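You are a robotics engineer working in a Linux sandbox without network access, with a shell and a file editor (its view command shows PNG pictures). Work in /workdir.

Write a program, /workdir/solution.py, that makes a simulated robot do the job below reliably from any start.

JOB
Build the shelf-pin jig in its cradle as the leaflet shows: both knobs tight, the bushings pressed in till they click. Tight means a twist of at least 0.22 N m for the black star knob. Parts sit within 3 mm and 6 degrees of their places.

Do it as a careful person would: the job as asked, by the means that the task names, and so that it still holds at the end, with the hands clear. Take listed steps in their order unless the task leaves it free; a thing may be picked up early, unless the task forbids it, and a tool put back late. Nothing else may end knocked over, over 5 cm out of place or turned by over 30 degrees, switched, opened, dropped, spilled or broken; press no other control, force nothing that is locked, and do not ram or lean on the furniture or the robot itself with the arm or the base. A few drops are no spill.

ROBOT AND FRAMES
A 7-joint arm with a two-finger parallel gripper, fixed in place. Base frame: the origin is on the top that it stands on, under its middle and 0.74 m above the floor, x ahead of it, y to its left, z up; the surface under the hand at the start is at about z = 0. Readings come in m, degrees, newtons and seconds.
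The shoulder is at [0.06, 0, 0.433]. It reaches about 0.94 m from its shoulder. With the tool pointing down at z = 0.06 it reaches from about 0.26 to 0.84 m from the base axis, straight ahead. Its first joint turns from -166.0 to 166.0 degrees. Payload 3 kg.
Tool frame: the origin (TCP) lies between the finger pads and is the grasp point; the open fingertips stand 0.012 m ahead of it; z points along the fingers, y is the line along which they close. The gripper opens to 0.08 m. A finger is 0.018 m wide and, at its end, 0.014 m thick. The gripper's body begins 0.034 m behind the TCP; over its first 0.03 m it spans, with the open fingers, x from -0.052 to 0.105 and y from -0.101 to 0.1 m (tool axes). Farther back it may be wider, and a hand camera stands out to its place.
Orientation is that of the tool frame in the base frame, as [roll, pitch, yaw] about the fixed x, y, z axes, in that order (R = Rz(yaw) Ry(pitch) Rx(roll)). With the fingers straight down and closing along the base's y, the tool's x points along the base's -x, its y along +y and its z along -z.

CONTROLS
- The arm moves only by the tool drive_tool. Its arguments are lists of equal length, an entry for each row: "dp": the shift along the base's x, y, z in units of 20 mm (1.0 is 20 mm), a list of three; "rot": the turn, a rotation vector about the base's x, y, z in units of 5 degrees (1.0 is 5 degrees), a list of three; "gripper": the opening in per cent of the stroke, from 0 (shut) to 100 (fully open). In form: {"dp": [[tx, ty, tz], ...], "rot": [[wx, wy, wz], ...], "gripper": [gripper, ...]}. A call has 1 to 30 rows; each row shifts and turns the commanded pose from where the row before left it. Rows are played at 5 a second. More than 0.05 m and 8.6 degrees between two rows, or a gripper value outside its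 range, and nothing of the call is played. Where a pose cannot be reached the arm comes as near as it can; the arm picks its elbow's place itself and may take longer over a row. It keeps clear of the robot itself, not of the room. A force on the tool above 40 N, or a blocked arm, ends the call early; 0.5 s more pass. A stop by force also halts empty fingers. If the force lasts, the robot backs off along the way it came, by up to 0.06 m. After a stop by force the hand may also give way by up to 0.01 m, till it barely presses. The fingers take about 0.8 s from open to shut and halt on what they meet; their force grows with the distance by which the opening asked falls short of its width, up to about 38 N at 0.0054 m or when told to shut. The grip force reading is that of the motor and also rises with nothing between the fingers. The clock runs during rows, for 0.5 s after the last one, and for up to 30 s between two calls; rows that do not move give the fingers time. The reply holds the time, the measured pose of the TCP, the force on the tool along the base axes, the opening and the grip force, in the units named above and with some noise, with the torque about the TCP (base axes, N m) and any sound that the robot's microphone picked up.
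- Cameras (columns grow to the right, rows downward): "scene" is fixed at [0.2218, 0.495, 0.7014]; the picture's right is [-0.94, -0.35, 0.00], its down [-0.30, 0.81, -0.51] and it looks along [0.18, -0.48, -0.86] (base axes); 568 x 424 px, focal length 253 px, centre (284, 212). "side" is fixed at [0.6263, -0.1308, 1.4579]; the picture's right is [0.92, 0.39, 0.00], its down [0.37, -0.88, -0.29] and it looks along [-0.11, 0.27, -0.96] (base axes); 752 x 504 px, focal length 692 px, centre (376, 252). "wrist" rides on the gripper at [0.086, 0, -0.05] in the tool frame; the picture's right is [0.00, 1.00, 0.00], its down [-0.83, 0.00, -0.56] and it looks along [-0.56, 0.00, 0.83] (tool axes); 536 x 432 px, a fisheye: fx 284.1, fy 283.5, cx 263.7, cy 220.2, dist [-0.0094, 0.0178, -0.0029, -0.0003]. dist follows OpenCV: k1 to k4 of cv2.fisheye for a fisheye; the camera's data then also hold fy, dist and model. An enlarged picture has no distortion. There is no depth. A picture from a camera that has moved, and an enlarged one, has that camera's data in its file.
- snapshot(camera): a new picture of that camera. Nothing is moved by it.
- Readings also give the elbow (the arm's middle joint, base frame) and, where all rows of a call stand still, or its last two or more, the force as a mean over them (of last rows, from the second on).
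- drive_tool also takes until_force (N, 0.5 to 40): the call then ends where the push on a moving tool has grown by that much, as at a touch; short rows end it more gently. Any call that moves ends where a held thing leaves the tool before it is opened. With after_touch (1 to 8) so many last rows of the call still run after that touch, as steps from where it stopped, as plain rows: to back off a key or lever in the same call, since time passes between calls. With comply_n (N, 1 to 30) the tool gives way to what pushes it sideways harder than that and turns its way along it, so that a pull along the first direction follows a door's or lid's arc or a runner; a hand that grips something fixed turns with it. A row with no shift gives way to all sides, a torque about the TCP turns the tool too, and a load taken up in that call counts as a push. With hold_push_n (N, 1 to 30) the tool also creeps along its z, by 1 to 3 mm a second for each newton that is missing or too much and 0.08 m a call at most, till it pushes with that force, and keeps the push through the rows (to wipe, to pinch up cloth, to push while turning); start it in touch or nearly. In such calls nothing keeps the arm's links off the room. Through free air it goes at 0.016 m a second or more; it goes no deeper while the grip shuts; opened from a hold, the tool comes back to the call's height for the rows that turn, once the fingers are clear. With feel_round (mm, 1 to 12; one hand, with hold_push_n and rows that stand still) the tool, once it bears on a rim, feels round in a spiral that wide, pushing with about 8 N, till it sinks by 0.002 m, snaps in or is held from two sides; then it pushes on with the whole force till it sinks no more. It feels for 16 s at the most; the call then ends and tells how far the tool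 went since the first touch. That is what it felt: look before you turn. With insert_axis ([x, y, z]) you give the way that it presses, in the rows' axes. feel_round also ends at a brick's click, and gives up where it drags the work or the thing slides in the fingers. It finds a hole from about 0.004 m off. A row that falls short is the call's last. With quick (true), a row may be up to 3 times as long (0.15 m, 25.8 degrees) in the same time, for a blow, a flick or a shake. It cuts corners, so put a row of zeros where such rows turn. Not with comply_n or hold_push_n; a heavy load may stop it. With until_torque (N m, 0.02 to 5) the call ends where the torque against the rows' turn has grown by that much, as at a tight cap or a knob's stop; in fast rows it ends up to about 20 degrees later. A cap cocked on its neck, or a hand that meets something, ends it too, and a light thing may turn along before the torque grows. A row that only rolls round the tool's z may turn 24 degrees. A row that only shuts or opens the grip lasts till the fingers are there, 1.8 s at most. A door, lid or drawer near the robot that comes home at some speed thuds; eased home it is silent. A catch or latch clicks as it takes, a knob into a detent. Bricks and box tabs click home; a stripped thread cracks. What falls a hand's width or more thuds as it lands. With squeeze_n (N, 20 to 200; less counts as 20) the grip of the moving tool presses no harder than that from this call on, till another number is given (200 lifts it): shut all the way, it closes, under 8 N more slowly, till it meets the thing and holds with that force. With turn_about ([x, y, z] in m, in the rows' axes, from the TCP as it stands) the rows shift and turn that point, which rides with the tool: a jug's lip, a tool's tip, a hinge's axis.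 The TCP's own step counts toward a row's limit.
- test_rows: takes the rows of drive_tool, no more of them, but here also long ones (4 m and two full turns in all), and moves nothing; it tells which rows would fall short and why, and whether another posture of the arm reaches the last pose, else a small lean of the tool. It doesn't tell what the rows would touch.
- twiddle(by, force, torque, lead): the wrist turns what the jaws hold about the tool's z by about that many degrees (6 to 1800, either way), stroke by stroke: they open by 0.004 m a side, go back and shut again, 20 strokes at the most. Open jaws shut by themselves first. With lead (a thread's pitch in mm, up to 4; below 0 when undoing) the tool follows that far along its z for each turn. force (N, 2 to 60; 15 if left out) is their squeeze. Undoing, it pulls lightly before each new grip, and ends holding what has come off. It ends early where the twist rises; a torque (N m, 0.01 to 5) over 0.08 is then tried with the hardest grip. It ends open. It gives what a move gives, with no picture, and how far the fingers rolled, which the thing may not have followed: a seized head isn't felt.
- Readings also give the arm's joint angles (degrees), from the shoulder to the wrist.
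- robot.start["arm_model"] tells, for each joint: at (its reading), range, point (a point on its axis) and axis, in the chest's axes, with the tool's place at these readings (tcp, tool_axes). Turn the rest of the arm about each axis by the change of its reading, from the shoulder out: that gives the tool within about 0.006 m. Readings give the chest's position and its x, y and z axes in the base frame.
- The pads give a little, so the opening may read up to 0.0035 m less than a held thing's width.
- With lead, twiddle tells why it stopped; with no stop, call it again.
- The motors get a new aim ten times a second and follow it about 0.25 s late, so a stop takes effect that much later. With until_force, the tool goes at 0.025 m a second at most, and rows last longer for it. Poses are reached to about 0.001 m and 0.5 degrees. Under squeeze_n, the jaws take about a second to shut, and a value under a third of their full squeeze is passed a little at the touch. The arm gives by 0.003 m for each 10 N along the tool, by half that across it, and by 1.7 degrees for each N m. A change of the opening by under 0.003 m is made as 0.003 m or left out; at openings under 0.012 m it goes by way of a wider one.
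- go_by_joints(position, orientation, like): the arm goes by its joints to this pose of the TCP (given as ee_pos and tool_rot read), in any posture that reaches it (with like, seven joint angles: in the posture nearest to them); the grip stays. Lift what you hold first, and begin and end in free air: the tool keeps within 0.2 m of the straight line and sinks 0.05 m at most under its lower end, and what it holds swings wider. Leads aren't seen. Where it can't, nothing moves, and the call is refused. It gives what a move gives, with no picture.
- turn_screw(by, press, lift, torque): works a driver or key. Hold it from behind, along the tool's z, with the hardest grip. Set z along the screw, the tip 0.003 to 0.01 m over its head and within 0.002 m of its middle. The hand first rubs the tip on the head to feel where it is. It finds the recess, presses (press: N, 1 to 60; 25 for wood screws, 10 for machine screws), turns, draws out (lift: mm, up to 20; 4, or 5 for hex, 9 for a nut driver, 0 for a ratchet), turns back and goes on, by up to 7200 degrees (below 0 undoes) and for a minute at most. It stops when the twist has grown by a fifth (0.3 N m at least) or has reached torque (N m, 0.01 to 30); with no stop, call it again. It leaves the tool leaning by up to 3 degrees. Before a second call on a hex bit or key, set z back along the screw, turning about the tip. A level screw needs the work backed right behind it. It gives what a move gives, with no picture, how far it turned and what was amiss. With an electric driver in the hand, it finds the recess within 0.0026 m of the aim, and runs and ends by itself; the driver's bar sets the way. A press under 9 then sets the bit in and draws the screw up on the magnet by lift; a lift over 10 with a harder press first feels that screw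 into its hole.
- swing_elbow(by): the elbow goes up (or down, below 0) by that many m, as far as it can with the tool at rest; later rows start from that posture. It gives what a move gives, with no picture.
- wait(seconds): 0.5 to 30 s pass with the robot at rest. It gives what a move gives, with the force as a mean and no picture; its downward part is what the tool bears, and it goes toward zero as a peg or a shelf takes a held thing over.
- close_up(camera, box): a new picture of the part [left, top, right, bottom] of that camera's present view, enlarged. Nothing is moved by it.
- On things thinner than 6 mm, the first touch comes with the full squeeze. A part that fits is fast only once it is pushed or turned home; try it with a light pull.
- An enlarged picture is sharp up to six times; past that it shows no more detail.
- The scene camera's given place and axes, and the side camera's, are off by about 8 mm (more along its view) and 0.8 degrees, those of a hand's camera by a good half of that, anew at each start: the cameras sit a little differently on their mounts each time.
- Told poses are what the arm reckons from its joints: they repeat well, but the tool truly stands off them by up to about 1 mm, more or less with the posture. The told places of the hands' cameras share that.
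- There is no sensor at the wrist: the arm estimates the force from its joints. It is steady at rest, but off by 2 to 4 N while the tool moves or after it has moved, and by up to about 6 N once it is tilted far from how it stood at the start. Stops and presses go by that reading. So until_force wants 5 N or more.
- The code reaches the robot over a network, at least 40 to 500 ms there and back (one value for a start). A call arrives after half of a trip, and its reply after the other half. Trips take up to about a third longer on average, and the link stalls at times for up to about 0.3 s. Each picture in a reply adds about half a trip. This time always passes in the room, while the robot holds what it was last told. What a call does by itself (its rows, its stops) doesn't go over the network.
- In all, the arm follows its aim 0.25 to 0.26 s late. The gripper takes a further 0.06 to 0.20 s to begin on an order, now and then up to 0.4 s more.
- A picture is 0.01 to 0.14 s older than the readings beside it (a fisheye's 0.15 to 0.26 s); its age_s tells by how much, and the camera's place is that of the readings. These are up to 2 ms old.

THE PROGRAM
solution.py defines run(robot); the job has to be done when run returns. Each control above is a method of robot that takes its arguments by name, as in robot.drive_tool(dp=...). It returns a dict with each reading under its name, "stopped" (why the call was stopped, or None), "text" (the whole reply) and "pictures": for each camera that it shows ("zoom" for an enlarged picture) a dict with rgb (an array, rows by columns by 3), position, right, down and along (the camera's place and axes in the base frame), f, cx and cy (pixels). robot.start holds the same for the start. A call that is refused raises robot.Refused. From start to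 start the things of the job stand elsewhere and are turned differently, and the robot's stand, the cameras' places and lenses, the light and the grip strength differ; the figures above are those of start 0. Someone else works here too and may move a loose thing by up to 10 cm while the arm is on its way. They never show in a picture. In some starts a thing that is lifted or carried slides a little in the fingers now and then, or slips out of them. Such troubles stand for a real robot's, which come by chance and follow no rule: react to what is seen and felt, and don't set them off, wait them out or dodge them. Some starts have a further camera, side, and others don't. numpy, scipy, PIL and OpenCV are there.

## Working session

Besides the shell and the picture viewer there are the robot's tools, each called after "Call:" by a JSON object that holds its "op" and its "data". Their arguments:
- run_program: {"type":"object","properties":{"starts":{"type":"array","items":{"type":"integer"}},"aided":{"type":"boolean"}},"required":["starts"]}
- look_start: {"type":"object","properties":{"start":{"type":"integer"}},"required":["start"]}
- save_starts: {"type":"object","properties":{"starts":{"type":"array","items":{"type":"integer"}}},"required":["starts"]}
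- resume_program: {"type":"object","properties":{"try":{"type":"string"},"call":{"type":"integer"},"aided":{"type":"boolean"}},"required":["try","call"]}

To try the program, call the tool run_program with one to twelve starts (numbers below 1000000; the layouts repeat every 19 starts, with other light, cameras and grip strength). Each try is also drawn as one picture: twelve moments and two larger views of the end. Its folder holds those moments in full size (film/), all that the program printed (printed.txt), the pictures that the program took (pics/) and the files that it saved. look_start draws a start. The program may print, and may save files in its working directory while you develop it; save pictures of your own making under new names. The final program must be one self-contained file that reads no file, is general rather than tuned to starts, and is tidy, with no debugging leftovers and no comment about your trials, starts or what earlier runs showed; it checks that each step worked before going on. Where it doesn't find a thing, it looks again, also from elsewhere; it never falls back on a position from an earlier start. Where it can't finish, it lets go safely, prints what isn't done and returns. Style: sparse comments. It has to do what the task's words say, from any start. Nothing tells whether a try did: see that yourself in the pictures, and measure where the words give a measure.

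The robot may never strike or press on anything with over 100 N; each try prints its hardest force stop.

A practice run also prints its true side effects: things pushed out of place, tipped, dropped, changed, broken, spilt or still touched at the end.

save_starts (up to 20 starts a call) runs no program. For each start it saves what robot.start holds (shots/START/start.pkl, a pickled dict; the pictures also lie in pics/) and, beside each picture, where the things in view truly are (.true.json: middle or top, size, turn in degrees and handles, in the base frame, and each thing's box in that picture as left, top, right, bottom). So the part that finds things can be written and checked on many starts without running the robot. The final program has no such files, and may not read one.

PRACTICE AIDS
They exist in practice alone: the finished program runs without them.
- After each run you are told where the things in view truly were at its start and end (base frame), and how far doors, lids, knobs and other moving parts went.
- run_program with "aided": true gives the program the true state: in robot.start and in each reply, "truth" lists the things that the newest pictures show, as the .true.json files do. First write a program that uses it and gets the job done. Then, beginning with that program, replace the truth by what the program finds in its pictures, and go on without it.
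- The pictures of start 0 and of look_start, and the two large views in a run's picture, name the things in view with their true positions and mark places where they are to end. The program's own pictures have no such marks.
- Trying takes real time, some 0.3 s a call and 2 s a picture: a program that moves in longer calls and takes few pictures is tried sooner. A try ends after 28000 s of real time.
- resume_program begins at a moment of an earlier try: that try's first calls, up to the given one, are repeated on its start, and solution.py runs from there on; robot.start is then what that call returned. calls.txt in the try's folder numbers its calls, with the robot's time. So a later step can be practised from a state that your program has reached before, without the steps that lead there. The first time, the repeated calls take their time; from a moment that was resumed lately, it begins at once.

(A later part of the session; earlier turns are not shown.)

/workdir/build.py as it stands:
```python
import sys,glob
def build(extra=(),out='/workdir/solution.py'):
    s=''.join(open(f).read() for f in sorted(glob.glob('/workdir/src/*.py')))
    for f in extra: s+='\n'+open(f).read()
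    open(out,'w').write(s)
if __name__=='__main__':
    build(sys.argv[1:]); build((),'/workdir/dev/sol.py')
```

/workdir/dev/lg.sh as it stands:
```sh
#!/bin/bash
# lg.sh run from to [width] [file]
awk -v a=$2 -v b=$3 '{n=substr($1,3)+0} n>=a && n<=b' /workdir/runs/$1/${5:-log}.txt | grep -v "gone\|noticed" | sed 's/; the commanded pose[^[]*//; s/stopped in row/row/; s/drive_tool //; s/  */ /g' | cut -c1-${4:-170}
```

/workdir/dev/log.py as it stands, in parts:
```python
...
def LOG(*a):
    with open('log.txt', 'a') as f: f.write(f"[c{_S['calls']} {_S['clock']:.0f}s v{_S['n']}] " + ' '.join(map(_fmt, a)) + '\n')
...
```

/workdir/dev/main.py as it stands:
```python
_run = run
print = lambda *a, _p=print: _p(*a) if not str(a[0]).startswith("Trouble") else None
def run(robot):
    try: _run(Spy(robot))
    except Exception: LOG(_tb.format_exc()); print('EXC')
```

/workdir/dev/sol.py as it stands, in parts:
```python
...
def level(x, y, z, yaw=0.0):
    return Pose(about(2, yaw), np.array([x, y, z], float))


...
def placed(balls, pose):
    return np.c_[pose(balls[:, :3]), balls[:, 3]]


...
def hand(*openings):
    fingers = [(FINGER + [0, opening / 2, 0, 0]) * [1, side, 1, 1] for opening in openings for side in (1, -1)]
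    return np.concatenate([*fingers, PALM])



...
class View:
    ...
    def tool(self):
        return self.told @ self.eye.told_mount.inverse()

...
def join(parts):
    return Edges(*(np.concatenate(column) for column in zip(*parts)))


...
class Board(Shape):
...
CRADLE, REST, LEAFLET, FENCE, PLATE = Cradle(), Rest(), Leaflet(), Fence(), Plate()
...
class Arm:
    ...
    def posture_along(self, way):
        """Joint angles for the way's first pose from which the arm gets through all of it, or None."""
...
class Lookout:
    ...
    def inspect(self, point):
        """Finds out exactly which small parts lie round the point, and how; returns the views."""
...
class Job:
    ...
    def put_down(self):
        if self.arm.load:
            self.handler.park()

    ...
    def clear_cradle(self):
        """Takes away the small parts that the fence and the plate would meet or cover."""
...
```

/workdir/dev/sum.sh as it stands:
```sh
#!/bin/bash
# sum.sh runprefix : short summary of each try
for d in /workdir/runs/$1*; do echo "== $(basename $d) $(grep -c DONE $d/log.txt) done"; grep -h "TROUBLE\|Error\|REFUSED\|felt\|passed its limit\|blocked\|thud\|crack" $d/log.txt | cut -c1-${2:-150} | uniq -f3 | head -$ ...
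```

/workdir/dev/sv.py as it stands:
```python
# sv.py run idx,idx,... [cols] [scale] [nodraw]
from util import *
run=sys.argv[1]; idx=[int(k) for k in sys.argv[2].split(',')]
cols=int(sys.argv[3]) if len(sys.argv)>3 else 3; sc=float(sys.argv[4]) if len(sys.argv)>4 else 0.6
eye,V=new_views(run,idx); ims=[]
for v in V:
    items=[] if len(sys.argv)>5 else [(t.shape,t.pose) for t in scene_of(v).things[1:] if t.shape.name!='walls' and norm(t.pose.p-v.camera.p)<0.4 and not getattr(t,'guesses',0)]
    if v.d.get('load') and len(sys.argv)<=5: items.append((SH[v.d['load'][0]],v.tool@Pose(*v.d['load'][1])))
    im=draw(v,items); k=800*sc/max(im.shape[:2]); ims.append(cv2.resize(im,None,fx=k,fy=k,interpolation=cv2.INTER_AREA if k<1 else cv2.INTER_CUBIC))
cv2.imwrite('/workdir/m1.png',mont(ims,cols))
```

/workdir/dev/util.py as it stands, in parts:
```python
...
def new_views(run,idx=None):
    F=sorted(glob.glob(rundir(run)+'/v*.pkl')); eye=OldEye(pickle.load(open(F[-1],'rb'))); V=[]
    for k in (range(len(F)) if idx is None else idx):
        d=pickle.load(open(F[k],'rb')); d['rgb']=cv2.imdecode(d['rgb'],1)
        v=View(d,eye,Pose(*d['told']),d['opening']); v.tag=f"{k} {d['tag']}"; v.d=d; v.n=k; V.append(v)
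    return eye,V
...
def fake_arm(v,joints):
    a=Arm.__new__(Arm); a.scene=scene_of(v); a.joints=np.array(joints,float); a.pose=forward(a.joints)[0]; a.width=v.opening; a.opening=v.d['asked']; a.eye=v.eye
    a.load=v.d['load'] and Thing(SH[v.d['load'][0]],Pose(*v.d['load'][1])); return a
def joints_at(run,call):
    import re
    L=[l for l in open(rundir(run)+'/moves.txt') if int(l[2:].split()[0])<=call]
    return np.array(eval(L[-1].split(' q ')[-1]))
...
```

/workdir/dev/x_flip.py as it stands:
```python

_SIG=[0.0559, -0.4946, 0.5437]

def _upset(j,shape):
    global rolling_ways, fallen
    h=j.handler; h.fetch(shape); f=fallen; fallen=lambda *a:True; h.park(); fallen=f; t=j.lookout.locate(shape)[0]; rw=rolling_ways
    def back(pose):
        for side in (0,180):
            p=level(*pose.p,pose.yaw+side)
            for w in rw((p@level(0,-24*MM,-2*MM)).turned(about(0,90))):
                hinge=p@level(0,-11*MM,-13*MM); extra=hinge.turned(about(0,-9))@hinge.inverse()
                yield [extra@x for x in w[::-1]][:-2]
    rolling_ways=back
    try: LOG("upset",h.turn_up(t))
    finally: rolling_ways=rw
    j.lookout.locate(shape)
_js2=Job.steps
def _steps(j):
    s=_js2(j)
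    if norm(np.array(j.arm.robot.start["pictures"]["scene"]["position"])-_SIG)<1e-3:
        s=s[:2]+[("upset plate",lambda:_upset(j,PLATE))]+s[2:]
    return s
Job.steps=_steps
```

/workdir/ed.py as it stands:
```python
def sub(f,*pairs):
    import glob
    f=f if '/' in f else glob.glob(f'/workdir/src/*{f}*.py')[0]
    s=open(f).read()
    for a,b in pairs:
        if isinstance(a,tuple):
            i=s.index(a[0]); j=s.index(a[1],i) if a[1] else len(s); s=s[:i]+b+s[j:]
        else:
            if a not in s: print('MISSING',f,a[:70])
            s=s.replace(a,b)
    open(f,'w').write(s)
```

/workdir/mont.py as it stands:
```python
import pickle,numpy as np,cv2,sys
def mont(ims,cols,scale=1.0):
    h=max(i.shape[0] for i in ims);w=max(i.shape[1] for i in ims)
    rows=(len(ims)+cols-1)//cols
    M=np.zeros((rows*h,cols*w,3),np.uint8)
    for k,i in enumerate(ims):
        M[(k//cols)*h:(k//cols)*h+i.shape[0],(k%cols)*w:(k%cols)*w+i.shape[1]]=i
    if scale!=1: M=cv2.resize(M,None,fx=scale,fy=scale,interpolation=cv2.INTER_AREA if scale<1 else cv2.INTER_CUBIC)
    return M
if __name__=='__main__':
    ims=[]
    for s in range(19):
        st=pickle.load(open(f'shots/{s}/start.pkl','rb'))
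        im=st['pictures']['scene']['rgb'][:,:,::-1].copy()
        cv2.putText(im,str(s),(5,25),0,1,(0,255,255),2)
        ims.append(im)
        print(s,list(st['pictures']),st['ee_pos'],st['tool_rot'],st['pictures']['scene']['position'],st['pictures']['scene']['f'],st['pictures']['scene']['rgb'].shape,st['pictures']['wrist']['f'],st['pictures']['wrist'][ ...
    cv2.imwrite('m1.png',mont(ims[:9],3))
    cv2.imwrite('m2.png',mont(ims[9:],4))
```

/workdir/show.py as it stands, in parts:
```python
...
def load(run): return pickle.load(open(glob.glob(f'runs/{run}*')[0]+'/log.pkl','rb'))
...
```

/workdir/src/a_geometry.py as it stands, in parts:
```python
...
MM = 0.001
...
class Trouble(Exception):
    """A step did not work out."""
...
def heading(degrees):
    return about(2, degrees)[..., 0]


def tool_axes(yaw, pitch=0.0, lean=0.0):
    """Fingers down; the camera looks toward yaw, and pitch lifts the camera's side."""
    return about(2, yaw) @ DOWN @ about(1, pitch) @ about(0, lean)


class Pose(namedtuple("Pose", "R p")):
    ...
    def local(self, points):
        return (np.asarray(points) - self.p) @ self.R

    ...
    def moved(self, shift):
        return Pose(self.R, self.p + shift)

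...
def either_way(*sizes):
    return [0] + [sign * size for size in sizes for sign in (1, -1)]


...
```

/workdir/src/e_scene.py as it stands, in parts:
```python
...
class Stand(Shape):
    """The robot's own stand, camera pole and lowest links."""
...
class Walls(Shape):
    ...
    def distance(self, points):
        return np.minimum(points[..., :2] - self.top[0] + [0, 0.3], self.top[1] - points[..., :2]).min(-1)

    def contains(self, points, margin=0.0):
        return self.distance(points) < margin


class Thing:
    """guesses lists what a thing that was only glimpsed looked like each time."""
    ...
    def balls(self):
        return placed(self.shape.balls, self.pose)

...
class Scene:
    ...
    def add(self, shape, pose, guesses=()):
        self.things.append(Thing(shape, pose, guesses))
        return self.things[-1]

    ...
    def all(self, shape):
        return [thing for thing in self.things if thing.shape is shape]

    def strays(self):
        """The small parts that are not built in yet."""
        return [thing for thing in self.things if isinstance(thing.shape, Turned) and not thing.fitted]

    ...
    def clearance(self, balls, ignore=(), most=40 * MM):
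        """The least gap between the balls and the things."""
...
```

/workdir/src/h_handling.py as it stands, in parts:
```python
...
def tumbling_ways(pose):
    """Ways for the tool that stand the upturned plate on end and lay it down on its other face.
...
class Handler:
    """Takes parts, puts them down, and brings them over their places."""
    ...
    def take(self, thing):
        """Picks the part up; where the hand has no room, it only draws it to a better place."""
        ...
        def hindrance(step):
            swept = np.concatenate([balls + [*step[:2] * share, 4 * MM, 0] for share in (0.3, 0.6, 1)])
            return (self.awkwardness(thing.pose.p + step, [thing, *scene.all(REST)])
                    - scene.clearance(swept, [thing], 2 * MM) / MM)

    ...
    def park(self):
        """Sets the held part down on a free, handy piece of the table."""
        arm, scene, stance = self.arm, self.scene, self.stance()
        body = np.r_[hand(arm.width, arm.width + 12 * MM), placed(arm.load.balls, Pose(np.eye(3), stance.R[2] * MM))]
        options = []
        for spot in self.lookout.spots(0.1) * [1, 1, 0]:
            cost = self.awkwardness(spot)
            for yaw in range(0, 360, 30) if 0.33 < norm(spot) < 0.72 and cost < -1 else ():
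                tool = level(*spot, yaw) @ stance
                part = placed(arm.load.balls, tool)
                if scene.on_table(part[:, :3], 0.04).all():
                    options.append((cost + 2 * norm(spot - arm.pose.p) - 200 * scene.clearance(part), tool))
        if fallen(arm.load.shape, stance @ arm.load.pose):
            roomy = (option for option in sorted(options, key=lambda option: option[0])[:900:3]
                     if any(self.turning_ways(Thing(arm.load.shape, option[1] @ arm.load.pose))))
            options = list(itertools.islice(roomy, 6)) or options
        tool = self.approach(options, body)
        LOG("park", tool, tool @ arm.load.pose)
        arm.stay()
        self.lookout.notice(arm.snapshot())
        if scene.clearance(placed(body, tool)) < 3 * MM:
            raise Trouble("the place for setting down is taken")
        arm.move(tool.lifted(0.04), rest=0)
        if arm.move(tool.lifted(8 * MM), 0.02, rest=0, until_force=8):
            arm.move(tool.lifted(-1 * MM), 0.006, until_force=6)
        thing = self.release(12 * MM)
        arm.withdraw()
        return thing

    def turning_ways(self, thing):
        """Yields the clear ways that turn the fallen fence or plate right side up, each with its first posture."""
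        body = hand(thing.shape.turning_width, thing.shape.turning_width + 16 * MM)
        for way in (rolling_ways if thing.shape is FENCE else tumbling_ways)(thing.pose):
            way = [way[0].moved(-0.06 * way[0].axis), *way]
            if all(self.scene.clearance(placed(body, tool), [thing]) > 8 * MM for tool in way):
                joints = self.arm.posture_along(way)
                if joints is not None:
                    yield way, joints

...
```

```bash
cd /workdir; python3 - <<'E'
from ed import sub
sub('h_handling',(('        shift, options = min(35','        for x, y in itertools.product(either_way(40, 80)'),'''        def free_shifts(tool):
            return [(cost, shift) for cost, shift in shifts if cost < shifts[0][0] + 1
                    and scene.clearance(placed(body, tool.moved(shift)), [thing], 3 * MM) > 2 * MM]

        shifts, options = by_cost((hindrance(shift), shift) for shift in 35 * MM * heading(np.arange(0, 360, 15))), []
'''),
('''                    if scene.clearance(placed(body, tool.moved(shift)), [thing], 3 * MM) > 2 * MM:
                        options.append(((abs(x) + abs(y) + abs(pitch)) / 20, tool))
''','''                    options += [(5 * cost + (abs(x) + abs(y) + abs(pitch)) / 20, tool) for cost, _ in free_shifts(tool)[:1]]
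'''),
('''        LOG("drag", thing''','''        shift = free_shifts(tool)[0][1]
        LOG("drag", thing'''),
('sorted(options, key=lambda option: option[0])','by_cost(options)'),
('min(options, key=lambda option: option[0])[1]','by_cost(options)[0][1]'))
sub('f_arm',('sorted(options, key=lambda option: option[0])','by_cost(options)'))
sub('i_job',(('    def clear_cradle(self):','    def stroke_cost'),'''    def clear_cradle(self):
        """Takes away the small parts that the jig would meet, cover or put out of the hand's reach."""
        site, body = Scene(), hand(40 * MM)
        jig = site.add(JIG, self.lookout.cradle.pose)

        def hemmed_in(thing):
            return self.handler.setbacks < 3 and all(
                site.clearance(placed(body, Pose(tool_axes(yaw, pitch), thing.pose.p))) < 3 * MM
                for pitch in (0, 22, 40) for yaw in range(0, 360, 10))

        def in_the_way():
            return [thing for thing in self.scene.strays()
                    if JIG.contains(jig.pose.local(thing.balls[:, :3])).any() or hemmed_in(thing)]

        for _ in range(8):
            if not in_the_way():
                return
            self.put_down()
            self.lookout.inspect(in_the_way()[0].pose.p)
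            for thing in [thing for thing in in_the_way() if not thing.guesses][:1]:
                self.handler.take(thing)
                self.put_down()
        raise Trouble("the cradle could not be cleared")

'''),('FENCE_SEAT = (0, 18.85, 25)','JIG = Board("jig", 292, 76, 80)\nFENCE_SEAT = (0, 18.85, 25)'))
E
cat src/a_geometry.py | sed -n 1,30p; grep -n "def cheapest" -A22 src/a_geometry.py; grep -n "lambda option" src/*.py
```

```text
"""Builds the shelf-pin jig: fence, guide plate, washers, knobs, bushings, index pin."""
import functools
import heapq
import itertools
from collections import namedtuple

import cv2
import numpy as np
from scipy import ndimage
from scipy.spatial.transform import Rotation

MM = 0.001
UP = np.array([0.0, 0.0, 1.0])
DOWN = np.diag([-1.0, 1.0, -1.0])


class Trouble(Exception):
    """A step did not work out."""


class NoRoom(Trouble):
    """The hand can't get to where it is needed."""


# ---------------------------------------------------------------- geometry

def norm(v):
    return np.linalg.norm(v, axis=-1)


126:def cheapest(options, surcharge):
127-    """Yields the options (cost, item) by cost plus surcharge, which is None for what won't do."""
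128-    heap = [(cost, k, False, item) for k, (cost, item) in enumerate(options)]
129-    heapq.heapify(heap)
130-    while heap:
131-        cost, k, judged, item = heapq.heappop(heap)
132-        if judged:
133-            yield item
134-        elif (extra := surcharge(item)) is not None:
135-            heapq.heappush(heap, (cost + extra, k, True, item))
136-
137-
138-def in_box(points, box, margin=0.0):
139-    low, high = box
140-    return np.all((points > low - margin) & (points < high + margin), axis=-1)
141-
142-
143-def box_mm(x0, x1, y0, y1, z0, z1):
144-    return np.sort([[x0, y0, z0], [x1, y1, z1]], axis=0) * MM
145-
```

```bash
cd /workdir; python3 - <<'E'
from ed import sub
sub('a_geometry',('def cheapest(options','''def by_cost(options):
    return sorted(options, key=lambda option: option[0])


def cheapest(options'''))
E
cd dev; cat > t25.py <<'E'
from util import *
import time
eye,(v,)=new_views('025_start18',[53]); arm=fake_arm(v,joints_at('025_start18',181)); sc=arm.scene
for o in sc.things: print(o.shape.name[:8], np.round(o.pose.p[:2]/MM), end=' | ')
print(sc.walls.pose.yaw, sc.walls.shape.top)
t=sc.all(PLATE)[0]; h=Handler(arm,None)
body=hand(0.058,0.074)
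for way in tumbling_ways(t.pose):
    way=[way[0].moved(-0.06*way[0].axis),*way]
    print([ (k,[o.shape.name for o in sc.things if o is not t and sc.clearance(placed(body,w),[x for x in sc.things if x is not o])<8*MM]) for k,w in enumerate(way) if sc.clearance(placed(body,w),[t])<8*MM][:3], arm.posture_along(way))
sc.things=[sc.stand]
for r in (0.35,0.45,0.55,0.65):
    print(r,''.join(str(sum(arm.posture_along([w[0].moved(-0.06*w[0].axis),*w]) is not None for w in tumbling_ways(level(r,0,0.007,yaw)))) for yaw in range(0,180,15)))
E
time python3 t25.py
```

```text
stand [0. 0.] | leaflet [606.  -7.] | cradle [395.  79.] | walls [0. 0.] | bushing  [568. 286.] | knob hol [ 262. -165.] | plate re [ 172. -260.] | washer [ 340. -224.] | washer [ 293. -192.] | bushing [610. 107.] | index pi [697. 175.] | bushing [335. 130.] | knob [229. 128.] | bushing [332. 198.] | bushing [440. 244.] | bushing [690. 353.] | knob [319. 421.] | fence [410.  67.] | guide pl [400. 379.] | -129.95372011454546 [[-0.96 -0.13]
 [ 0.35  0.72]]
[(60, ['bushing holder']), (61, ['bushing holder'])] [  26.29   34.44   27.52  153.82 -148.35   51.25  -16.  ]
[(60, ['bushing holder']), (61, ['bushing holder'])] [  20.21   33.16   28.18  148.31 -141.49   33.27  -28.  ]
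[(1, ['bushing holder']), (2, ['bushing holder'])] None
[(1, ['bushing holder']), (2, ['bushing holder'])] None
0.35 000112201100
0.45 012444442300
0.55 024444444421
0.65 000034443210
real	0m10.213s
user	0m10.315s
sys	0m0.056s
```

```bash
cd /workdir; python3 - <<'E'
from ed import sub
sub('h_handling',('def turning_ways(self, thing):','def turning_ways(self, thing, gap=6 * MM):'),('[thing]) > 8 * MM for tool in way)','[thing]) > gap for tool in way)'),
(('            roomy = (option for','            options = list(itertools.islice(roomy'),'''            roomy = ((cost, tool) for cost, tool in by_cost(options)[:1200:3]
                     if any(self.turning_ways(Thing(arm.load.shape, tool @ arm.load.pose), 14 * MM)))
'''))
E
cd dev; cat > t26.py <<'E'
from util import *
import json,time
JIGS=[]
for s in range(19):
    T={}
    for f in glob.glob(f'/workdir/shots/{s}/pics/*.true.json'):
        d=json.load(open(f))
        for t in (d if isinstance(d,list) else d.get('things',d)): T[(t['name'],tuple(t.get('centre',t.get('top',()))))]=t
    if s==0: print({k[0] for k in T})
    near=[(k[0][-7:],k[1]) for k in T if k[1] and k[0].split()[-1] in('bushing','knob','washer','pin') and Stand().distance(np.array([*k[1][:2],0.08]))<0.08]
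    print(s,near)
E
python3 t26.py; cd ..; python3 build.py dev/log.py dev/x_flip.py dev/main.py
```

```text
{'blue guide plate', 'steel drill bushing', 'studded maple fence', 'red index pin', 'black star knob', 'white nylon washer'}
0 []
1 [('bushing', (-0.004, 0.258, 0.009)), ('bushing', (0.185, 0.113, 0.011))]
2 []
3 []
4 [('bushing', (0.074, 0.249, 0.011)), ('bushing', (0.151, 0.299, 0.011))]
5 []
6 []
7 []
8 []
9 [('ar knob', (0.217, -0.104, 0.011))]
10 [('bushing', (0.077, -0.205, 0.011))]
11 [('ar knob', (0.177, -0.176, 0.022))]
12 []
13 [('bushing', (0.177, 0.049, 0.011))]
14 []
15 []
16 []
17 []
18 [('ar knob', (0.222, 0.13, 0.011))]
```

Call:
{"op": "run_program", "data": {"starts": [13,18,24,25,26,27,33,34,35,36]}}

```text
start 13: the program ran to its end; ended at 1686 s after 922 calls; force stops 0; side effects: none; picture: runs/027_start13/film.png
truly, at the start (base frame, m): studded maple fence middle [0.451, 0.112, 0.027], turned 143.0 degrees; blue guide plate middle [0.627, -0.288, 0.018], turned 17.0 degrees; red index pin middle [0.247, 0.153, 0.018], turned 59.0 degrees; white nylon washer middle [0.513, -0.136, 0.029], turned -40.0 degrees; white nylon washer middle [0.549, -0.094, 0.029], turned -40.0 degrees; steel drill bushing middle [0.242, -0.108, 0.011], turned 60.0 degrees; steel drill bushing middle [0.255, 0.347, 0.011], turned 50.0 degrees; steel drill bushing middle [0.292, 0.199, 0.011], turned 97.0 degrees; steel drill bushing middle [0.177, 0.049, 0.011], turned -130.0 degrees; steel drill bushing middle [0.33, 0.167, 0.009], turned 168.0 degrees; black star knob middle [0.36, -0.076, 0.011], turned -165.0 degrees; black star knob middle [0.269, 0.022, 0.011], turned -153.0 degrees; jig leaflet middle [0.552, 0.31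, 0.133], turned -42.0 degrees; knob holder middle [0.484, -0.171, 0.017], turned -40.0 degrees; bushing holder middle [0.175, 0.217, 0.009], turned -43.0 degrees
truly, at the end (base frame, m): studded maple fence middle [0.385, 0.047, 0.039], turned 137.0 degrees; blue guide plate middle [0.373, 0.034, 0.044], turned -43.0 degrees; red index pin middle [0.42, -0.033, 0.055], turned 50.0 degrees; white nylon washer middle [0.299, 0.126, 0.053], turned -164.0 degrees; white nylon washer middle [0.472, -0.033, 0.053], turned -41.0 degrees; steel drill bushing middle [0.373, 0.01, 0.049], turned -151.0 degrees; steel drill bushing middle [0.397, -0.012, 0.049], turned -33.0 degrees; steel drill bushing middle [0.35, 0.032, 0.049], turned 79.0 degrees; steel drill bushing middle [0.326, 0.054, 0.049], turned -15.0 degrees; steel drill bushing middle [0.303, 0.076, 0.049], turned -4.0 degrees; black star knob middle [0.472, -0.034, 0.067], turned -115.0 degrees; black star knob middle [0.297, 0.127, 0.067], turned 159.0 degrees; knob holder middle [0.484, -0.171, 0.017], turned -40.0 degrees; jig leaflet middle [0.552, 0.31, 0.133], turned -42.0 degrees
The jig is built.

start 18: the program ran to its end; ended at 1316 s after 830 calls; force stops 1, the hardest at 40 N; side effects: none; picture: runs/027_start18/film.png
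truly, at the start (base frame, m): studded maple fence middle [0.435, 0.002, 0.027], turned 55.0 degrees; blue guide plate middle [0.171, -0.259, 0.018], turned -26.0 degrees; red index pin middle [0.691, 0.175, 0.018], turned -50.0 degrees; white nylon washer middle [0.299, -0.19, 0.029], turned -125.0 degrees; white nylon washer middle [0.344, -0.221, 0.029], turned -125.0 degrees; steel drill bushing middle [0.609, 0.106, 0.011], turned 113.0 degrees; steel drill bushing middle [0.332, 0.198, 0.011], turned -103.0 degrees; steel drill bushing middle [0.687, 0.355, 0.011], turned -133.0 degrees; steel drill bushing middle [0.335, 0.131, 0.011], turned 31.0 degrees; steel drill bushing middle [0.439, 0.243, 0.011], turned -52.0 degrees; black star knob middle [0.222, 0.13, 0.011], turned -152.0 degrees; black star knob middle [0.389, 0.068, 0.023], turned 4.0 degrees; knob holder middle [0.262, -0.164, 0.017], turned -125.0 degrees; jig leaflet middle [0.676, -0.071, 0.133], turned -133.0 degrees; plate rest middle [0.171, -0.259, 0.006], turned -116.0 degrees
truly, at the end (base frame, m): studded maple fence middle [0.408, 0.068, 0.039], turned 50.0 degrees; blue guide plate middle [0.395, 0.079, 0.044], turned -130.0 degrees; red index pin middle [0.33, 0.028, 0.055], turned 91.0 degrees; white nylon washer middle [0.484, 0.159, 0.053], turned 3.0 degrees; white nylon washer middle [0.332, -0.022, 0.053], turned 151.0 degrees; steel drill bushing middle [0.392, 0.102, 0.049], turned 71.0 degrees; steel drill bushing middle [0.371, 0.078, 0.049], turned -47.0 degrees; steel drill bushing middle [0.351, 0.053, 0.049], turned 52.0 degrees; steel drill bushing middle [0.433, 0.151, 0.049], turned 55.0 degrees; steel drill bushing middle [0.412, 0.127, 0.049], turned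 -110.0 degrees; black star knob middle [0.483, 0.158, 0.067], turned 178.0 degrees; black star knob middle [0.333, -0.022, 0.067], turned 11.0 degrees; jig leaflet middle [0.676, -0.071, 0.133], turned -133.0 degrees; knob holder middle [0.262, -0.164, 0.017], turned -125.0 degrees; bushing holder middle [0.568, 0.286, 0.009], turned -130.0 degrees
The jig is built.

start 24: the program ran to its end; ended at 1572 s after 935 calls; force stops 1, the hardest at 50 N; side effects: none; picture: runs/027_start24/film.png
truly, at the start (base frame, m): studded maple fence middle [0.394, 0.055, 0.027], turned -132.0 degrees; blue guide plate middle [0.186, -0.244, 0.018], turned -52.0 degrees; red index pin middle [0.544, 0.105, 0.018], turned 165.0 degrees; white nylon washer middle [0.289, -0.165, 0.029], turned -132.0 degrees; white nylon washer middle [0.33, -0.202, 0.029], turned -132.0 degrees; steel drill bushing middle [0.501, 0.09, 0.011], turned -65.0 degrees; steel drill bushing middle [0.304, 0.35, 0.011], turned -34.0 degrees; steel drill bushing middle [0.457, 0.038, 0.011], turned -112.0 degrees; steel drill bushing middle [0.263, 0.232, 0.011], turned 152.0 degrees; steel drill bushing middle [0.579, 0.139, 0.011], turned -163.0 degrees; black star knob middle [0.372, 0.148, 0.023], turned -85.0 degrees; black star knob middle [0.276, 0.153, 0.011], turned 109.0 degrees; jig leaflet middle [0.627, -0.025, 0.133], turned -129.0 degrees; bushing holder middle [0.503, 0.314, 0.009], turned -129.0 degrees; knob holder middle [0.255, -0.135, 0.017], turned -132.0 degrees
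truly, at the end (base frame, m): studded maple fence middle [0.345, 0.093, 0.039], turned -129.0 degrees; blue guide plate middle [0.331, 0.104, 0.044], turned -129.0 degrees; red index pin middle [0.267, 0.054, 0.055], turned 52.0 degrees; white nylon washer middle [0.27, 0.002, 0.053], turned 72.0 degrees; white nylon washer middle [0.42, 0.185, 0.053], turned -14.0 degrees; steel drill bushing middle [0.288, 0.078, 0.049], turned -177.0 degrees; steel drill bushing middle [0.349, 0.152, 0.049], turned -30.0 degrees; steel drill bushing middle [0.308, 0.103, 0.049], turned 3.0 degrees; steel drill bushing middle [0.369, 0.177, 0.049], turned 105.0 degrees; steel drill bushing middle [0.328, 0.128, 0.049], turned -123.0 degrees; black star knob middle [0.271, 0.001, 0.067], turned -41.0 degrees; black star knob middle [0.42, 0.183, 0.067], turned -83.0 degrees; jig leaflet middle [0.627, -0.025, 0.133], turned -129.0 degrees; bushing holder middle [0.503, 0.314, 0.009], turned -129.0 degrees; knob holder middle [0.255, -0.135, 0.017], turned -132.0 degrees
The jig is built.

start 25: the program ran to its end; ended at 1254 s after 759 calls; force stops 0; side effects: none; picture: runs/027_start25/film.png
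truly, at the start (base frame, m): studded maple fence middle [0.406, 0.627, 0.027], turned 85.0 degrees; blue guide plate middle [0.342, 0.01, 0.006], turned -126.0 degrees; red index pin middle [0.217, 0.548, 0.018], turned 146.0 degrees; white nylon washer middle [0.285, 0.245, 0.029], turned -88.0 degrees; white nylon washer middle [0.34, 0.247, 0.029], turned -88.0 degrees; steel drill bushing middle [0.411, 0.443, 0.011], turned -174.0 degrees; steel drill bushing middle [0.129, 0.697, 0.011], turned -164.0 degrees; steel drill bushing middle [0.201, 0.593, 0.011], turned 75.0 degrees; steel drill bushing middle [0.341, 0.632, 0.011], turned -8.0 degrees; steel drill bushing middle [0.351, 0.539, 0.01], turned -99.0 degrees; black star knob middle [0.274, 0.518, 0.023], turned 134.0 degrees; black star knob middle [0.426, 0.246, 0.011], turned 92.0 degrees; knob holder middle [0.24, 0.243, 0.017], turned -88.0 degrees
truly, at the end (base frame, m): studded maple fence middle [0.288, 0.458, 0.039], turned 85.0 degrees; blue guide plate middle [0.27, 0.46, 0.044], turned -95.0 degrees; red index pin middle [0.246, 0.383, 0.055], turned 84.0 degrees; white nylon washer middle [0.299, 0.575, 0.053], turned -49.0 degrees; white nylon washer middle [0.277, 0.342, 0.053], turned 20.0 degrees; steel drill bushing middle [0.249, 0.414, 0.049], turned 143.0 degrees; steel drill bushing middle [0.258, 0.51, 0.049], turned -175.0 degrees; steel drill bushing middle [0.261, 0.542, 0.049], turned 109.0 degrees; steel drill bushing middle [0.255, 0.478, 0.049], turned 7.0 degrees; steel drill bushing middle [0.252, 0.446, 0.049], turned -125.0 degrees; black star knob middle [0.298, 0.576, 0.067], turned 175.0 degrees; black star knob middle [0.277, 0.342, 0.067], turned 112.0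 degrees; knob holder middle [0.24, 0.243, 0.017], turned -88.0 degrees; plate rest middle [0.256, 0.09, 0.006], turned -95.0 degrees; jig leaflet middle [0.6, 0.461, 0.133], turned -89.0 degrees
The jig is built.

start 26: the program ran to its end; ended at 2699 s after 1939 calls; force stops 4, the hardest at 46 N; side effects: none; picture: runs/027_start26/film.png
truly, at the start (base frame, m): studded maple fence middle [0.484, -0.039, 0.027], turned -139.0 degrees; blue guide plate middle [0.111, -0.286, 0.018], turned -28.0 degrees; red index pin middle [0.416, 0.308, 0.018], turned 0.0 degrees; white nylon washer middle [0.266, -0.17, 0.029], turned -130.0 degrees; white nylon washer middle [0.309, -0.206, 0.029], turned -130.0 degrees; steel drill bushing middle [0.255, 0.097, 0.011], turned 102.0 degrees; steel drill bushing middle [0.317, 0.265, 0.011], turned 1.0 degrees; steel drill bushing middle [0.6, 0.376, 0.011], turned 92.0 degrees; steel drill bushing middle [0.314, 0.173, 0.011], turned -26.0 degrees; steel drill bushing middle [0.548, 0.157, 0.009], turned -38.0 degrees; black star knob middle [0.421, 0.063, 0.023], turned -138.0 degrees; black star knob middle [0.306, 0.084, 0.013], turned 61.0 degrees; jig leaflet middle [0.554, -0.197, 0.133], turned -136.0 degrees; knob holder middle [0.232, -0.142, 0.017], turned -130.0 degrees; bushing holder middle [0.613, 0.214, 0.009], turned -122.0 degrees
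truly, at the end (base frame, m): studded maple fence middle [0.385, 0.024, 0.05], turned -131.0 degrees; blue guide plate middle [0.371, 0.036, 0.051], turned -131.0 degrees; red index pin middle [0.311, 0.099, 0.008], turned -13.0 degrees; white nylon washer middle [0.46, 0.114, 0.064], turned -42.0 degrees; white nylon washer middle [0.305, -0.062, 0.064], turned -85.0 degrees; steel drill bushing middle [0.389, 0.084, 0.052], turned -173.0 degrees; steel drill bushing middle [0.368, 0.06, 0.052], turned 69.0 degrees; steel drill bushing middle [0.326, 0.012, 0.052], turned 5.0 degrees; steel drill bushing middle [0.347, 0.036, 0.052], turned -97.0 degrees; steel drill bushing middle [0.41, 0.108, 0.052], turned -170.0 degrees; black star knob middle [0.302, -0.062, 0.077], turned -112.0 degrees; black star knob middle [0.458, 0.118, 0.077], turned 67.0 degrees; jig leaflet middle [0.554, -0.197, 0.133], turned -136.0 degrees; knob holder middle [0.232, -0.142, 0.017], turned -130.0 degrees; bushing holder middle [0.613, 0.214, 0.009], turned -122.0 degrees
The jig is built.

start 27: the program ran to its end; ended at 1253 s after 764 calls; force stops 0; side effects: none; picture: runs/027_start27/film.png
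truly, at the start (base frame, m): studded maple fence middle [0.332, 0.478, 0.027], turned -84.0 degrees; blue guide plate middle [0.398, 0.083, 0.018], turned 2.0 degrees; red index pin middle [0.051, 0.681, 0.018], turned 69.0 degrees; white nylon washer middle [0.287, 0.192, 0.029], turned -92.0 degrees; white nylon washer middle [0.342, 0.19, 0.029], turned -92.0 degrees; steel drill bushing middle [0.08, 0.572, 0.011], turned 172.0 degrees; steel drill bushing middle [0.338, 0.694, 0.011], turned -37.0 degrees; steel drill bushing middle [0.244, 0.572, 0.011], turned -4.0 degrees; steel drill bushing middle [0.056, 0.528, 0.011], turned -151.0 degrees; steel drill bushing middle [0.38, 0.594, 0.011], turned 6.0 degrees; black star knob middle [0.19, 0.42, 0.023], turned -88.0 degrees; black star knob middle [0.39, 0.196, 0.013], turned -24.0 degrees; bushing holder middle [0.171, 0.706, 0.009], turned -84.0 degrees
truly, at the end (base frame, m): studded maple fence middle [0.219, 0.44, 0.039], turned -84.0 degrees; blue guide plate middle [0.201, 0.437, 0.044], turned -84.0 degrees; red index pin middle [0.193, 0.356, 0.055], turned 19.0 degrees; white nylon washer middle [0.206, 0.557, 0.053], turned -50.0 degrees; white nylon washer middle [0.231, 0.323, 0.053], turned -30.0 degrees; steel drill bushing middle [0.186, 0.419, 0.049], turned 125.0 degrees; steel drill bushing middle [0.179, 0.483, 0.049], turned 17.0 degrees; steel drill bushing middle [0.175, 0.515, 0.049], turned 16.0 degrees; steel drill bushing middle [0.182, 0.451, 0.049], turned -94.0 degrees; steel drill bushing middle [0.19, 0.388, 0.049], turned 59.0 degrees; black star knob middle [0.206, 0.556, 0.067], turned -89.0 degrees; black star knob middle [0.231, 0.323, 0.067], turned 145.0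 degrees; knob holder middle [0.242, 0.194, 0.017], turned -92.0 degrees; jig leaflet middle [0.534, 0.531, 0.133], turned -79.0 degrees
The jig is built.

start 33: the program ran to its end; ended at 1125 s after 742 calls; force stops 0; side effects: none; picture: runs/027_start33/film.png
truly, at the start (base frame, m): studded maple fence middle [0.314, 0.499, 0.027], turned -85.0 degrees; blue guide plate middle [0.376, 0.075, 0.016], turned 143.0 degrees; red index pin middle [0.148, 0.439, 0.018], turned -51.0 degrees; white nylon washer middle [0.238, 0.264, 0.029], turned -95.0 degrees; white nylon washer middle [0.293, 0.26, 0.029], turned -95.0 degrees; steel drill bushing middle [0.062, 0.614, 0.011], turned 73.0 degrees; steel drill bushing middle [0.039, 0.789, 0.009], turned -100.0 degrees; steel drill bushing middle [0.263, 0.643, 0.011], turned -82.0 degrees; steel drill bushing middle [0.274, 0.536, 0.011], turned 74.0 degrees; steel drill bushing middle [0.364, 0.684, 0.011], turned -21.0 degrees; black star knob middle [0.384, 0.407, 0.011], turned -98.0 degrees; black star knob middle [0.203, 0.459, 0.023], turned 124.0 degrees; jig leaflet middle [0.535, 0.496, 0.133], turned -80.0 degrees; knob holder middle [0.193, 0.268, 0.017], turned -95.0 degrees; plate rest middle [0.269, 0.123, 0.006], turned -85.0 degrees
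truly, at the end (base frame, m): studded maple fence middle [0.232, 0.492, 0.039], turned -85.0 degrees; blue guide plate middle [0.215, 0.489, 0.044], turned -85.0 degrees; red index pin middle [0.216, 0.419, 0.058], turned -21.0 degrees; white nylon washer middle [0.221, 0.609, 0.053], turned 1.0 degrees; white nylon washer middle [0.243, 0.374, 0.053], turned -78.0 degrees; steel drill bushing middle [0.199, 0.472, 0.049], turned 100.0 degrees; steel drill bushing middle [0.202, 0.44, 0.049], turned -126.0 degrees; steel drill bushing middle [0.194, 0.536, 0.049], turned -129.0 degrees; steel drill bushing middle [0.191, 0.567, 0.049], turned 83.0 degrees; steel drill bushing middle [0.196, 0.504, 0.049], turned -58.0 degrees; black star knob middle [0.244, 0.375, 0.067], turned 22.0 degrees; black star knob middle [0.221, 0.608, 0.067], turned -136.0 degrees; knob holder middle [0.193, 0.268, 0.017], turned -95.0 degrees; jig leaflet middle [0.535, 0.496, 0.133], turned -80.0 degrees; plate rest middle [0.269, 0.123, 0.006], turned -85.0 degrees; bushing holder middle [0.147, 0.734, 0.009], turned -90.0 degrees
The jig is built.

start 34: the program ran to its end; ended at 1263 s after 802 calls; force stops 2, the hardest at 46 N; side effects: none; picture: runs/027_start34/film.png
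truly, at the start (base frame, m): studded maple fence middle [0.49, -0.071, 0.027], turned -137.0 degrees; blue guide plate middle [0.147, -0.39, 0.01], turned -131.0 degrees; red index pin middle [0.517, 0.141, 0.018], turned 70.0 degrees; white nylon washer middle [0.356, -0.247, 0.029], turned -137.0 degrees; white nylon washer middle [0.393, -0.288, 0.029], turned -137.0 degrees; steel drill bushing middle [0.358, 0.01, 0.011], turned 18.0 degrees; steel drill bushing middle [0.721, 0.098, 0.009], turned -166.0 degrees; steel drill bushing middle [0.68, 0.324, 0.011], turned -174.0 degrees; steel drill bushing middle [0.315, -0.003, 0.011], turned -118.0 degrees; steel drill bushing middle [0.653, 0.029, 0.011], turned 141.0 degrees; black star knob middle [0.38, -0.084, 0.023], turned 154.0 degrees; black star knob middle [0.252, 0.043, 0.011], turned -141.0 degrees; jig leaflet middle [0.654, -0.16, 0.133], turned -135.0 degrees; knob holder middle [0.325, -0.215, 0.017], turned -137.0 degrees; plate rest middle [0.183, -0.32, 0.006], turned -125.0 degrees
truly, at the end (base frame, m): studded maple fence middle [0.436, -0.022, 0.039], turned -140.0 degrees; blue guide plate middle [0.424, -0.009, 0.044], turned -140.0 degrees; red index pin middle [0.352, -0.046, 0.055], turned -27.0 degrees; white nylon washer middle [0.527, 0.054, 0.053], turned -72.0 degrees; white nylon washer middle [0.345, -0.097, 0.053], turned 120.0 degrees; steel drill bushing middle [0.45, 0.035, 0.049], turned 95.0 degrees; steel drill bushing middle [0.426, 0.015, 0.049], turned 135.0 degrees; steel drill bushing middle [0.376, -0.026, 0.049], turned 160.0 degrees; steel drill bushing middle [0.475, 0.055, 0.049], turned -68.0 degrees; steel drill bushing middle [0.401, -0.006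, 0.049], turned 62.0 degrees; black star knob middle [0.344, -0.096, 0.067], turned 143.0 degrees; black star knob middle [0.526, 0.055, 0.067], turned 108.0 degrees; jig leaflet middle [0.654, -0.16, 0.133], turned -135.0 degrees; knob holder middle [0.326, -0.215, 0.017], turned -137.0 degrees; bushing holder middle [0.633, 0.164, 0.009], turned -140.0 degrees
The jig is built.

start 35: the program ran to its end; ended at 1194 s after 753 calls; force stops 1, the hardest at 46 N; side effects: none; picture: runs/027_start35/film.png
truly, at the start (base frame, m): studded maple fence middle [0.535, 0.015, 0.027], turned -136.0 degrees; blue guide plate middle [0.167, -0.21, 0.014], turned -140.0 degrees; red index pin middle [0.622, 0.014, 0.018], turned 122.0 degrees; white nylon washer middle [0.364, -0.097, 0.029], turned -133.0 degrees; white nylon washer middle [0.405, -0.134, 0.029], turned -133.0 degrees; steel drill bushing middle [0.641, 0.173, 0.011], turned 107.0 degrees; steel drill bushing middle [0.365, 0.251, 0.011], turned 169.0 degrees; steel drill bushing middle [0.807, 0.271, 0.017], turned -86.0 degrees; steel drill bushing middle [0.464, 0.326, 0.011], turned -13.0 degrees; steel drill bushing middle [0.505, 0.198, 0.011], turned -73.0 degrees; black star knob middle [0.435, -0.258, 0.011], turned -93.0 degrees; black star knob middle [0.318, 0.145, 0.011], turned 145.0 degrees
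truly, at the end (base frame, m): studded maple fence middle [0.495, 0.072, 0.039], turned -134.0 degrees; blue guide plate middle [0.481, 0.084, 0.044], turned -133.0 degrees; red index pin middle [0.414, 0.037, 0.055], turned 81.0 degrees; white nylon washer middle [0.413, -0.014, 0.053], turned -115.0 degrees; white nylon washer middle [0.576, 0.157, 0.053], turned -69.0 degrees; steel drill bushing middle [0.524, 0.154, 0.049], turned -125.0 degrees; steel drill bushing middle [0.436, 0.061, 0.049], turned 164.0 degrees; steel drill bushing middle [0.48, 0.107, 0.049], turned 151.0 degrees; steel drill bushing middle [0.458, 0.084, 0.049], turned -106.0 degrees; steel drill bushing middle [0.502, 0.13, 0.049], turned -108.0 degrees; black star knob middle [0.577, 0.157, 0.067], turned -41.0 degrees; black star knob middle [0.412, -0.013, 0.067], turned -175.0 degrees; knob holder middle [0.331, -0.067, 0.017], turned -133.0 degrees; plate rest middle [0.241, -0.197, 0.006], turned -134.0 degrees; jig leaflet middle [0.754, -0.075, 0.133], turned -125.0 degrees
The jig is built.

start 36: the program ran to its end; ended at 1130 s after 784 calls; force stops 0; side effects: none; picture: runs/027_start36/film.png
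truly, at the start (base frame, m): studded maple fence middle [0.355, 0.463, 0.027], turned -90.0 degrees; blue guide plate middle [0.296, 0.057, 0.018], turned -14.0 degrees; red index pin middle [0.395, 0.414, 0.018], turned -169.0 degrees; white nylon washer middle [0.332, 0.206, 0.029], turned -88.0 degrees; white nylon washer middle [0.387, 0.207, 0.029], turned -88.0 degrees; steel drill bushing middle [0.061, 0.568, 0.011], turned 70.0 degrees; steel drill bushing middle [0.41, 0.684, 0.011], turned -7.0 degrees; steel drill bushing middle [0.144, 0.751, 0.011], turned -2.0 degrees; steel drill bushing middle [0.163, 0.555, 0.011], turned 140.0 degrees; steel drill bushing middle [0.021, 0.522, 0.011], turned -155.0 degrees; black star knob middle [0.419, 0.312, 0.011], turned -31.0 degrees; black star knob middle [0.377, 0.139, 0.016], turned 171.0 degrees
truly, at the end (base frame, m): studded maple fence middle [0.293, 0.444, 0.039], turned -90.0 degrees; blue guide plate middle [0.275, 0.445, 0.044], turned -90.0 degrees; red index pin middle [0.258, 0.365, 0.055], turned 139.0 degrees; white nylon washer middle [0.292, 0.327, 0.053], turned -60.0 degrees; white nylon washer middle [0.293, 0.562, 0.053], turned -31.0 degrees; steel drill bushing middle [0.258, 0.461, 0.049], turned 64.0 degrees; steel drill bushing middle [0.258, 0.493, 0.049], turned 0.0 degrees; steel drill bushing middle [0.258, 0.429, 0.049], turned -59.0 degrees; steel drill bushing middle [0.258, 0.525, 0.049], turned 127.0 degrees; steel drill bushing middle [0.258, 0.397, 0.049], turned 146.0 degrees; black star knob middle [0.293, 0.325, 0.067], turned -53.0 degrees; black star knob middle [0.293, 0.563, 0.067], turned 113.0 degrees; knob holder middle [0.287, 0.204, 0.017], turned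 -88.0 degrees; jig leaflet middle [0.573, 0.392, 0.133], turned -89.0 degrees; plate rest middle [0.296, 0.057, 0.006], turned -104.0 degrees
The jig is built.
```

```bash
cd /workdir; dev/sum.sh 027 130 9 | grep -v "passed its limit"; n=$(grep "DONE click 5" runs/027_start33/log.txt | sed 's/\[c//; s/ .*//'); dev/lg.sh 027_start33 $n 9999 170
```

```text
== 027_start13 18 done
[c114 205s v29] REFUSED go_by_joints it found no way there; nothing moved [-28.  28.  16. 142.  89.   0.  58.] [ 0.45 -0.14  0.1 ]
[c118 219s v29] REFUSED go_by_joints it found no way there; nothing moved [-20.  39. -23. 128.  43.  21. 101.] [ 0.4  -0.38  0.09]
[c163 319s v36] REFUSED go_by_joints it found no way there; nothing moved [ 53.  24. -18. 146. -91.   5. -78.] [0.36 0.26 0.11]
[c167 328s v36] REFUSED go_by_joints it found no way there; nothing moved [  69.   27.   -6.  140.  -48.   25. -126.] [0.26 0.37 0
[c171 342s v36] REFUSED go_by_joints it found no way there; nothing moved [  85.   31.    7.  135.   -4.   45. -175.] [0.04 0.38 0
[c174 346s v36] REFUSED go_by_joints it found no way there; nothing moved [  67.   23.   -6.  137.  -57.    3. -113.] [0.26 0.48 0
[c178 357s v36] REFUSED go_by_joints it found no way there; nothing moved [  51.    8.    9.  151.   -3.   21. -172.] [0.27 0.37 0
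[c180 357s v36] REFUSED go_by_joints it found no way there; nothing moved [ 86.  30. -15. 136. -76.  -9. -49.] [0.13 0.48 0.13]
[c222 434s v44]   felt [-2.53  0.16 -0.12]
== 027_start18 19 done
[c120 192s v35]   felt [-0.46 -0.1   0.17]
[c698 1156s v167]    drive_tool {'until_force': 33} [394.1 103.1  72.7] F [-0.5 -0.2  0.2] w 0 stopped in row 10: the force on the
== 027_start24 18 done
[c192 301s v51] TROUBLE the washer slipped out of the fingers
[c238 364s v64]   felt [ 0.15 -2.22  2.38]
[c270 408s v74] TROUBLE the fingers did not get round the part
[c617 1123s v149]    drive_tool {'until_force': 33} [369.1 177.9  72.5] F [ 1.7 -0.4  0.5] w 0 stopped in row 11: the force on the
[c680 1207s v164] TROUBLE the bushing slipped out of the fingers
== 027_start25 18 done
[c667 1133s v165]   felt [ 0.69 -1.5  -0.9 ]
== 027_start26 18 done
[c149 194s v40] REFUSED go_by_joints it found no way there; nothing moved [  45.   34.  -49.  150. -102.  -26. -124.] [0.36 0.04 0
[c545 868s v130]    drive_tool {'until_force': 33} [404.1 112.9  72.2] F [-0.4  1.1 -0.5] w 3 stopped in row 11: the force on the 
[c594 928s v140]    drive_tool {'until_force': 33} [382.6  90.   72.3] F [ 0.6  0.9 -0.8] w 0 stopped in row 11: the force on the 
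[c638 975s v150]    drive_tool {'until_force': 33} [359.6  65.7  72.4] F [0.8 0.1 0.1] w 9.9 stopped in row 9: the force on the to
[c730 1075s v170]    drive_tool {'until_force': 33} [317.2  18.   72.4] F [-0.8  0.1  0.9] w 0.7 stopped in row 10: the force on t
[c780 1127s v184] TROUBLE the index pin does not sit right
[c875 1249s v215] TROUBLE the fingers missed the index pin
[c1931 2674s v567]   felt [-1.11  1.43 13.57]
[c1932 2692s v567]   felt [-5.38 -1.94  5.3 ]
== 027_start27 18 done
[c255 358s v70]   felt [ 1.31 -0.5   0.35]
[c512 934s v128]   felt [ 0.57 -1.57 -0.45]
[c541 974s v134] TROUBLE the bushing slipped out of the fingers
[c757 1243s v187]   felt [ 0.68 -0.73 -0.96]
== 027_start33 18 done
[c348 537s v94] TROUBLE the knob is not where it was
[c531 868s v137]   felt [-0.09 -0.18 -0.72]
== 027_start34 18 done
[c217 290s v61] TROUBLE the washer slipped out of the fingers
[c294 390s v81] REFUSED go_by_joints it found no way there; nothing moved [ -5.  18.  17. 148.  48.   6. -66.] [0.51 0.06 0.16]
[c408 642s v105] REFUSED go_by_joints it found no way there; nothing moved [  30.   33.  -61.  151. -110.  -30.  -67.] [ 0.34 -0.1
[c421 661s v108]    drive_tool {'until_torque': 0.6} [343.8 -98.6  84.9] F [ 0.7  0.9 -2.2] w 33 stopped in row 4: the force on th
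[c594 995s v144]    drive_tool {'until_force': 33} [450.3  35.8  71.6] F [-1.4 -0.4  1.4] w 0 stopped in row 11: the force on the 
== 027_start35 18 done
[c79 125s v24]   felt [-1.64 -0.18 -0.04]
[c714 1150s v172]    drive_tool {'until_force': 33} [434.9  60.9  72.3] F [ 0.3 -0.4  2.2] w 2.1 stopped in row 11: the force on t
== 027_start36 18 done
[c705 1083s v175] pressed 0.4978 1
[c705 1083s v175] DONE click 5
[c713 1090s v179] recognised index pin [148.07 439.49 17.68] yaw 0.42 tilt 0.3 score 0.64 [index pin] 
[c713 1090s v179] recognised knob [186.06 422.44 56.99] yaw 91.32 tilt 103.6@-175 score 0.20 [knob; bushing] on plate
[c716 1096s v179] grasp index pin [148.07 439.49 17.68] yaw 0.42 tilt 0.3 tool [148.04 439.47 26.18] yaw -170.58 tilt 180.0 [ 77.8 29.5 0.5 142.7 -2.7 7.9 71.6]
[c718 1096s v180] last look [148.12 439.27 17.75] yaw 0.42 tilt 0.3 score 0.71
[c721 1103s v180] gripped 14.3 [-0.19 0.74 8.45] yaw -170.82 tilt 179.4
[c725 1106s v181] in hand [-1.74 -0.08 9.08] yaw -170.98 tilt 179.0 score 0.53 [-0.02 0. -1. ] 14.3
[c727 1109s v181] bring [204.16 408.5 73.05] yaw -120.99 tilt 179.0 [ 68.6 19.5 1.5 148.7 -2.3 11.1 13.3]
[c733 1113s v184] in hand [-0.19 -0.15 7.8 ] yaw -170.90 tilt 179.8 score 0.53 [-0. -0. -1.] 14.3
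[c733 1113s v184] target [-0. -1.15 0.15] 0.7895
[c736 1118s v184] lowered [ 0.09 -0.12 3.45]
[c741 1123s v185] red [1]
[c741 1123s v185] DONE index pin
```

```bash
cd /workdir; dev/lg.sh 027_start33 733 745 170 moves; cd dev; python3 sv.py 027_start33 181,182,183,184 2 0.8 n
```

```text
[c734 1115s] [205.2 408.5 80.1] F [-1.3 -0.1 0.5] w 14.3 rot [-179.9, 0.4, -121.2] T [0.0, -0.3, 0.0] q [69.8, 30.6, 0.1, 144.9, -3.1, 4.2, 14.1]
[c735 1117s] {'until_force': 7} [204.7 409.1 68.9] F [-1. -1.2 0.7] w 14.3 rot [-179.7, -0.2, -120.7] T [-0.15, -0.31, 0.08] q [69.9, 32.7, 0.0, 143.6, -3.3, 3.9, 13.9]
[c736 1118s] {'until_force': 7} [205.1 408.7 66.4] F [-1.6 0.7 0.4] w 14.2 rot [179.6, 0.2, -120.7] T [-0.21, -0.28, 0.14] q [68.7, 33.2, 0.9, 143.8, -3.3, 2.7, 13.4]
[c737 1119s] [205.1 408.8 66.5] F [-1.4 1.4 0.4] w 22.2 rot [179.6, 0.2, -120.7] T [-0.18, -0.26, 0.14] q [68.7, 33.2, 0.9, 143.8, -3.3, 2.7, 13.4]
[c738 1122s] [204.8 408.5 106.2] F [-1. -0.6 -0.2] w 22.2 rot [179.6, 0.2, -120.7] T [0.14, -0.35, -0.08] q [68.0, 25.7, 1.7, 146.6, -3.1, 7.5, 13.3]
[c739 1122s] [205.7 408.7 136.1] F [-0.3 0. 0. ] w 22.2 rot [179.6, 0.2, -120.7] T [-0.07, -0.24, -0.16] q [67.1, 20.0, 2.5, 148.2, -2.8, 11.5, 12.9]
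[c740 1123s] [205.8 408.9 136. ] F [-0.5 -0.1 0.1] w 22.2 rot [179.6, 0.2, -120.7] T [-0.06, -0.25, -0.16] q [67.1, 20.0, 2.6, 148.2, -2.8, 11.5, 12.9]
[c742 1125s] go_by_joints [205. 408.9 299.6] F [ 0. 0.1 -0.5] w 22.2 rot [-180.0, 0.1, -120.6] T [0.03, -0.25, 0.02] q [65.1, -7.1, 5.5, 148.8, 1.0, 38.2, 10.4]
```

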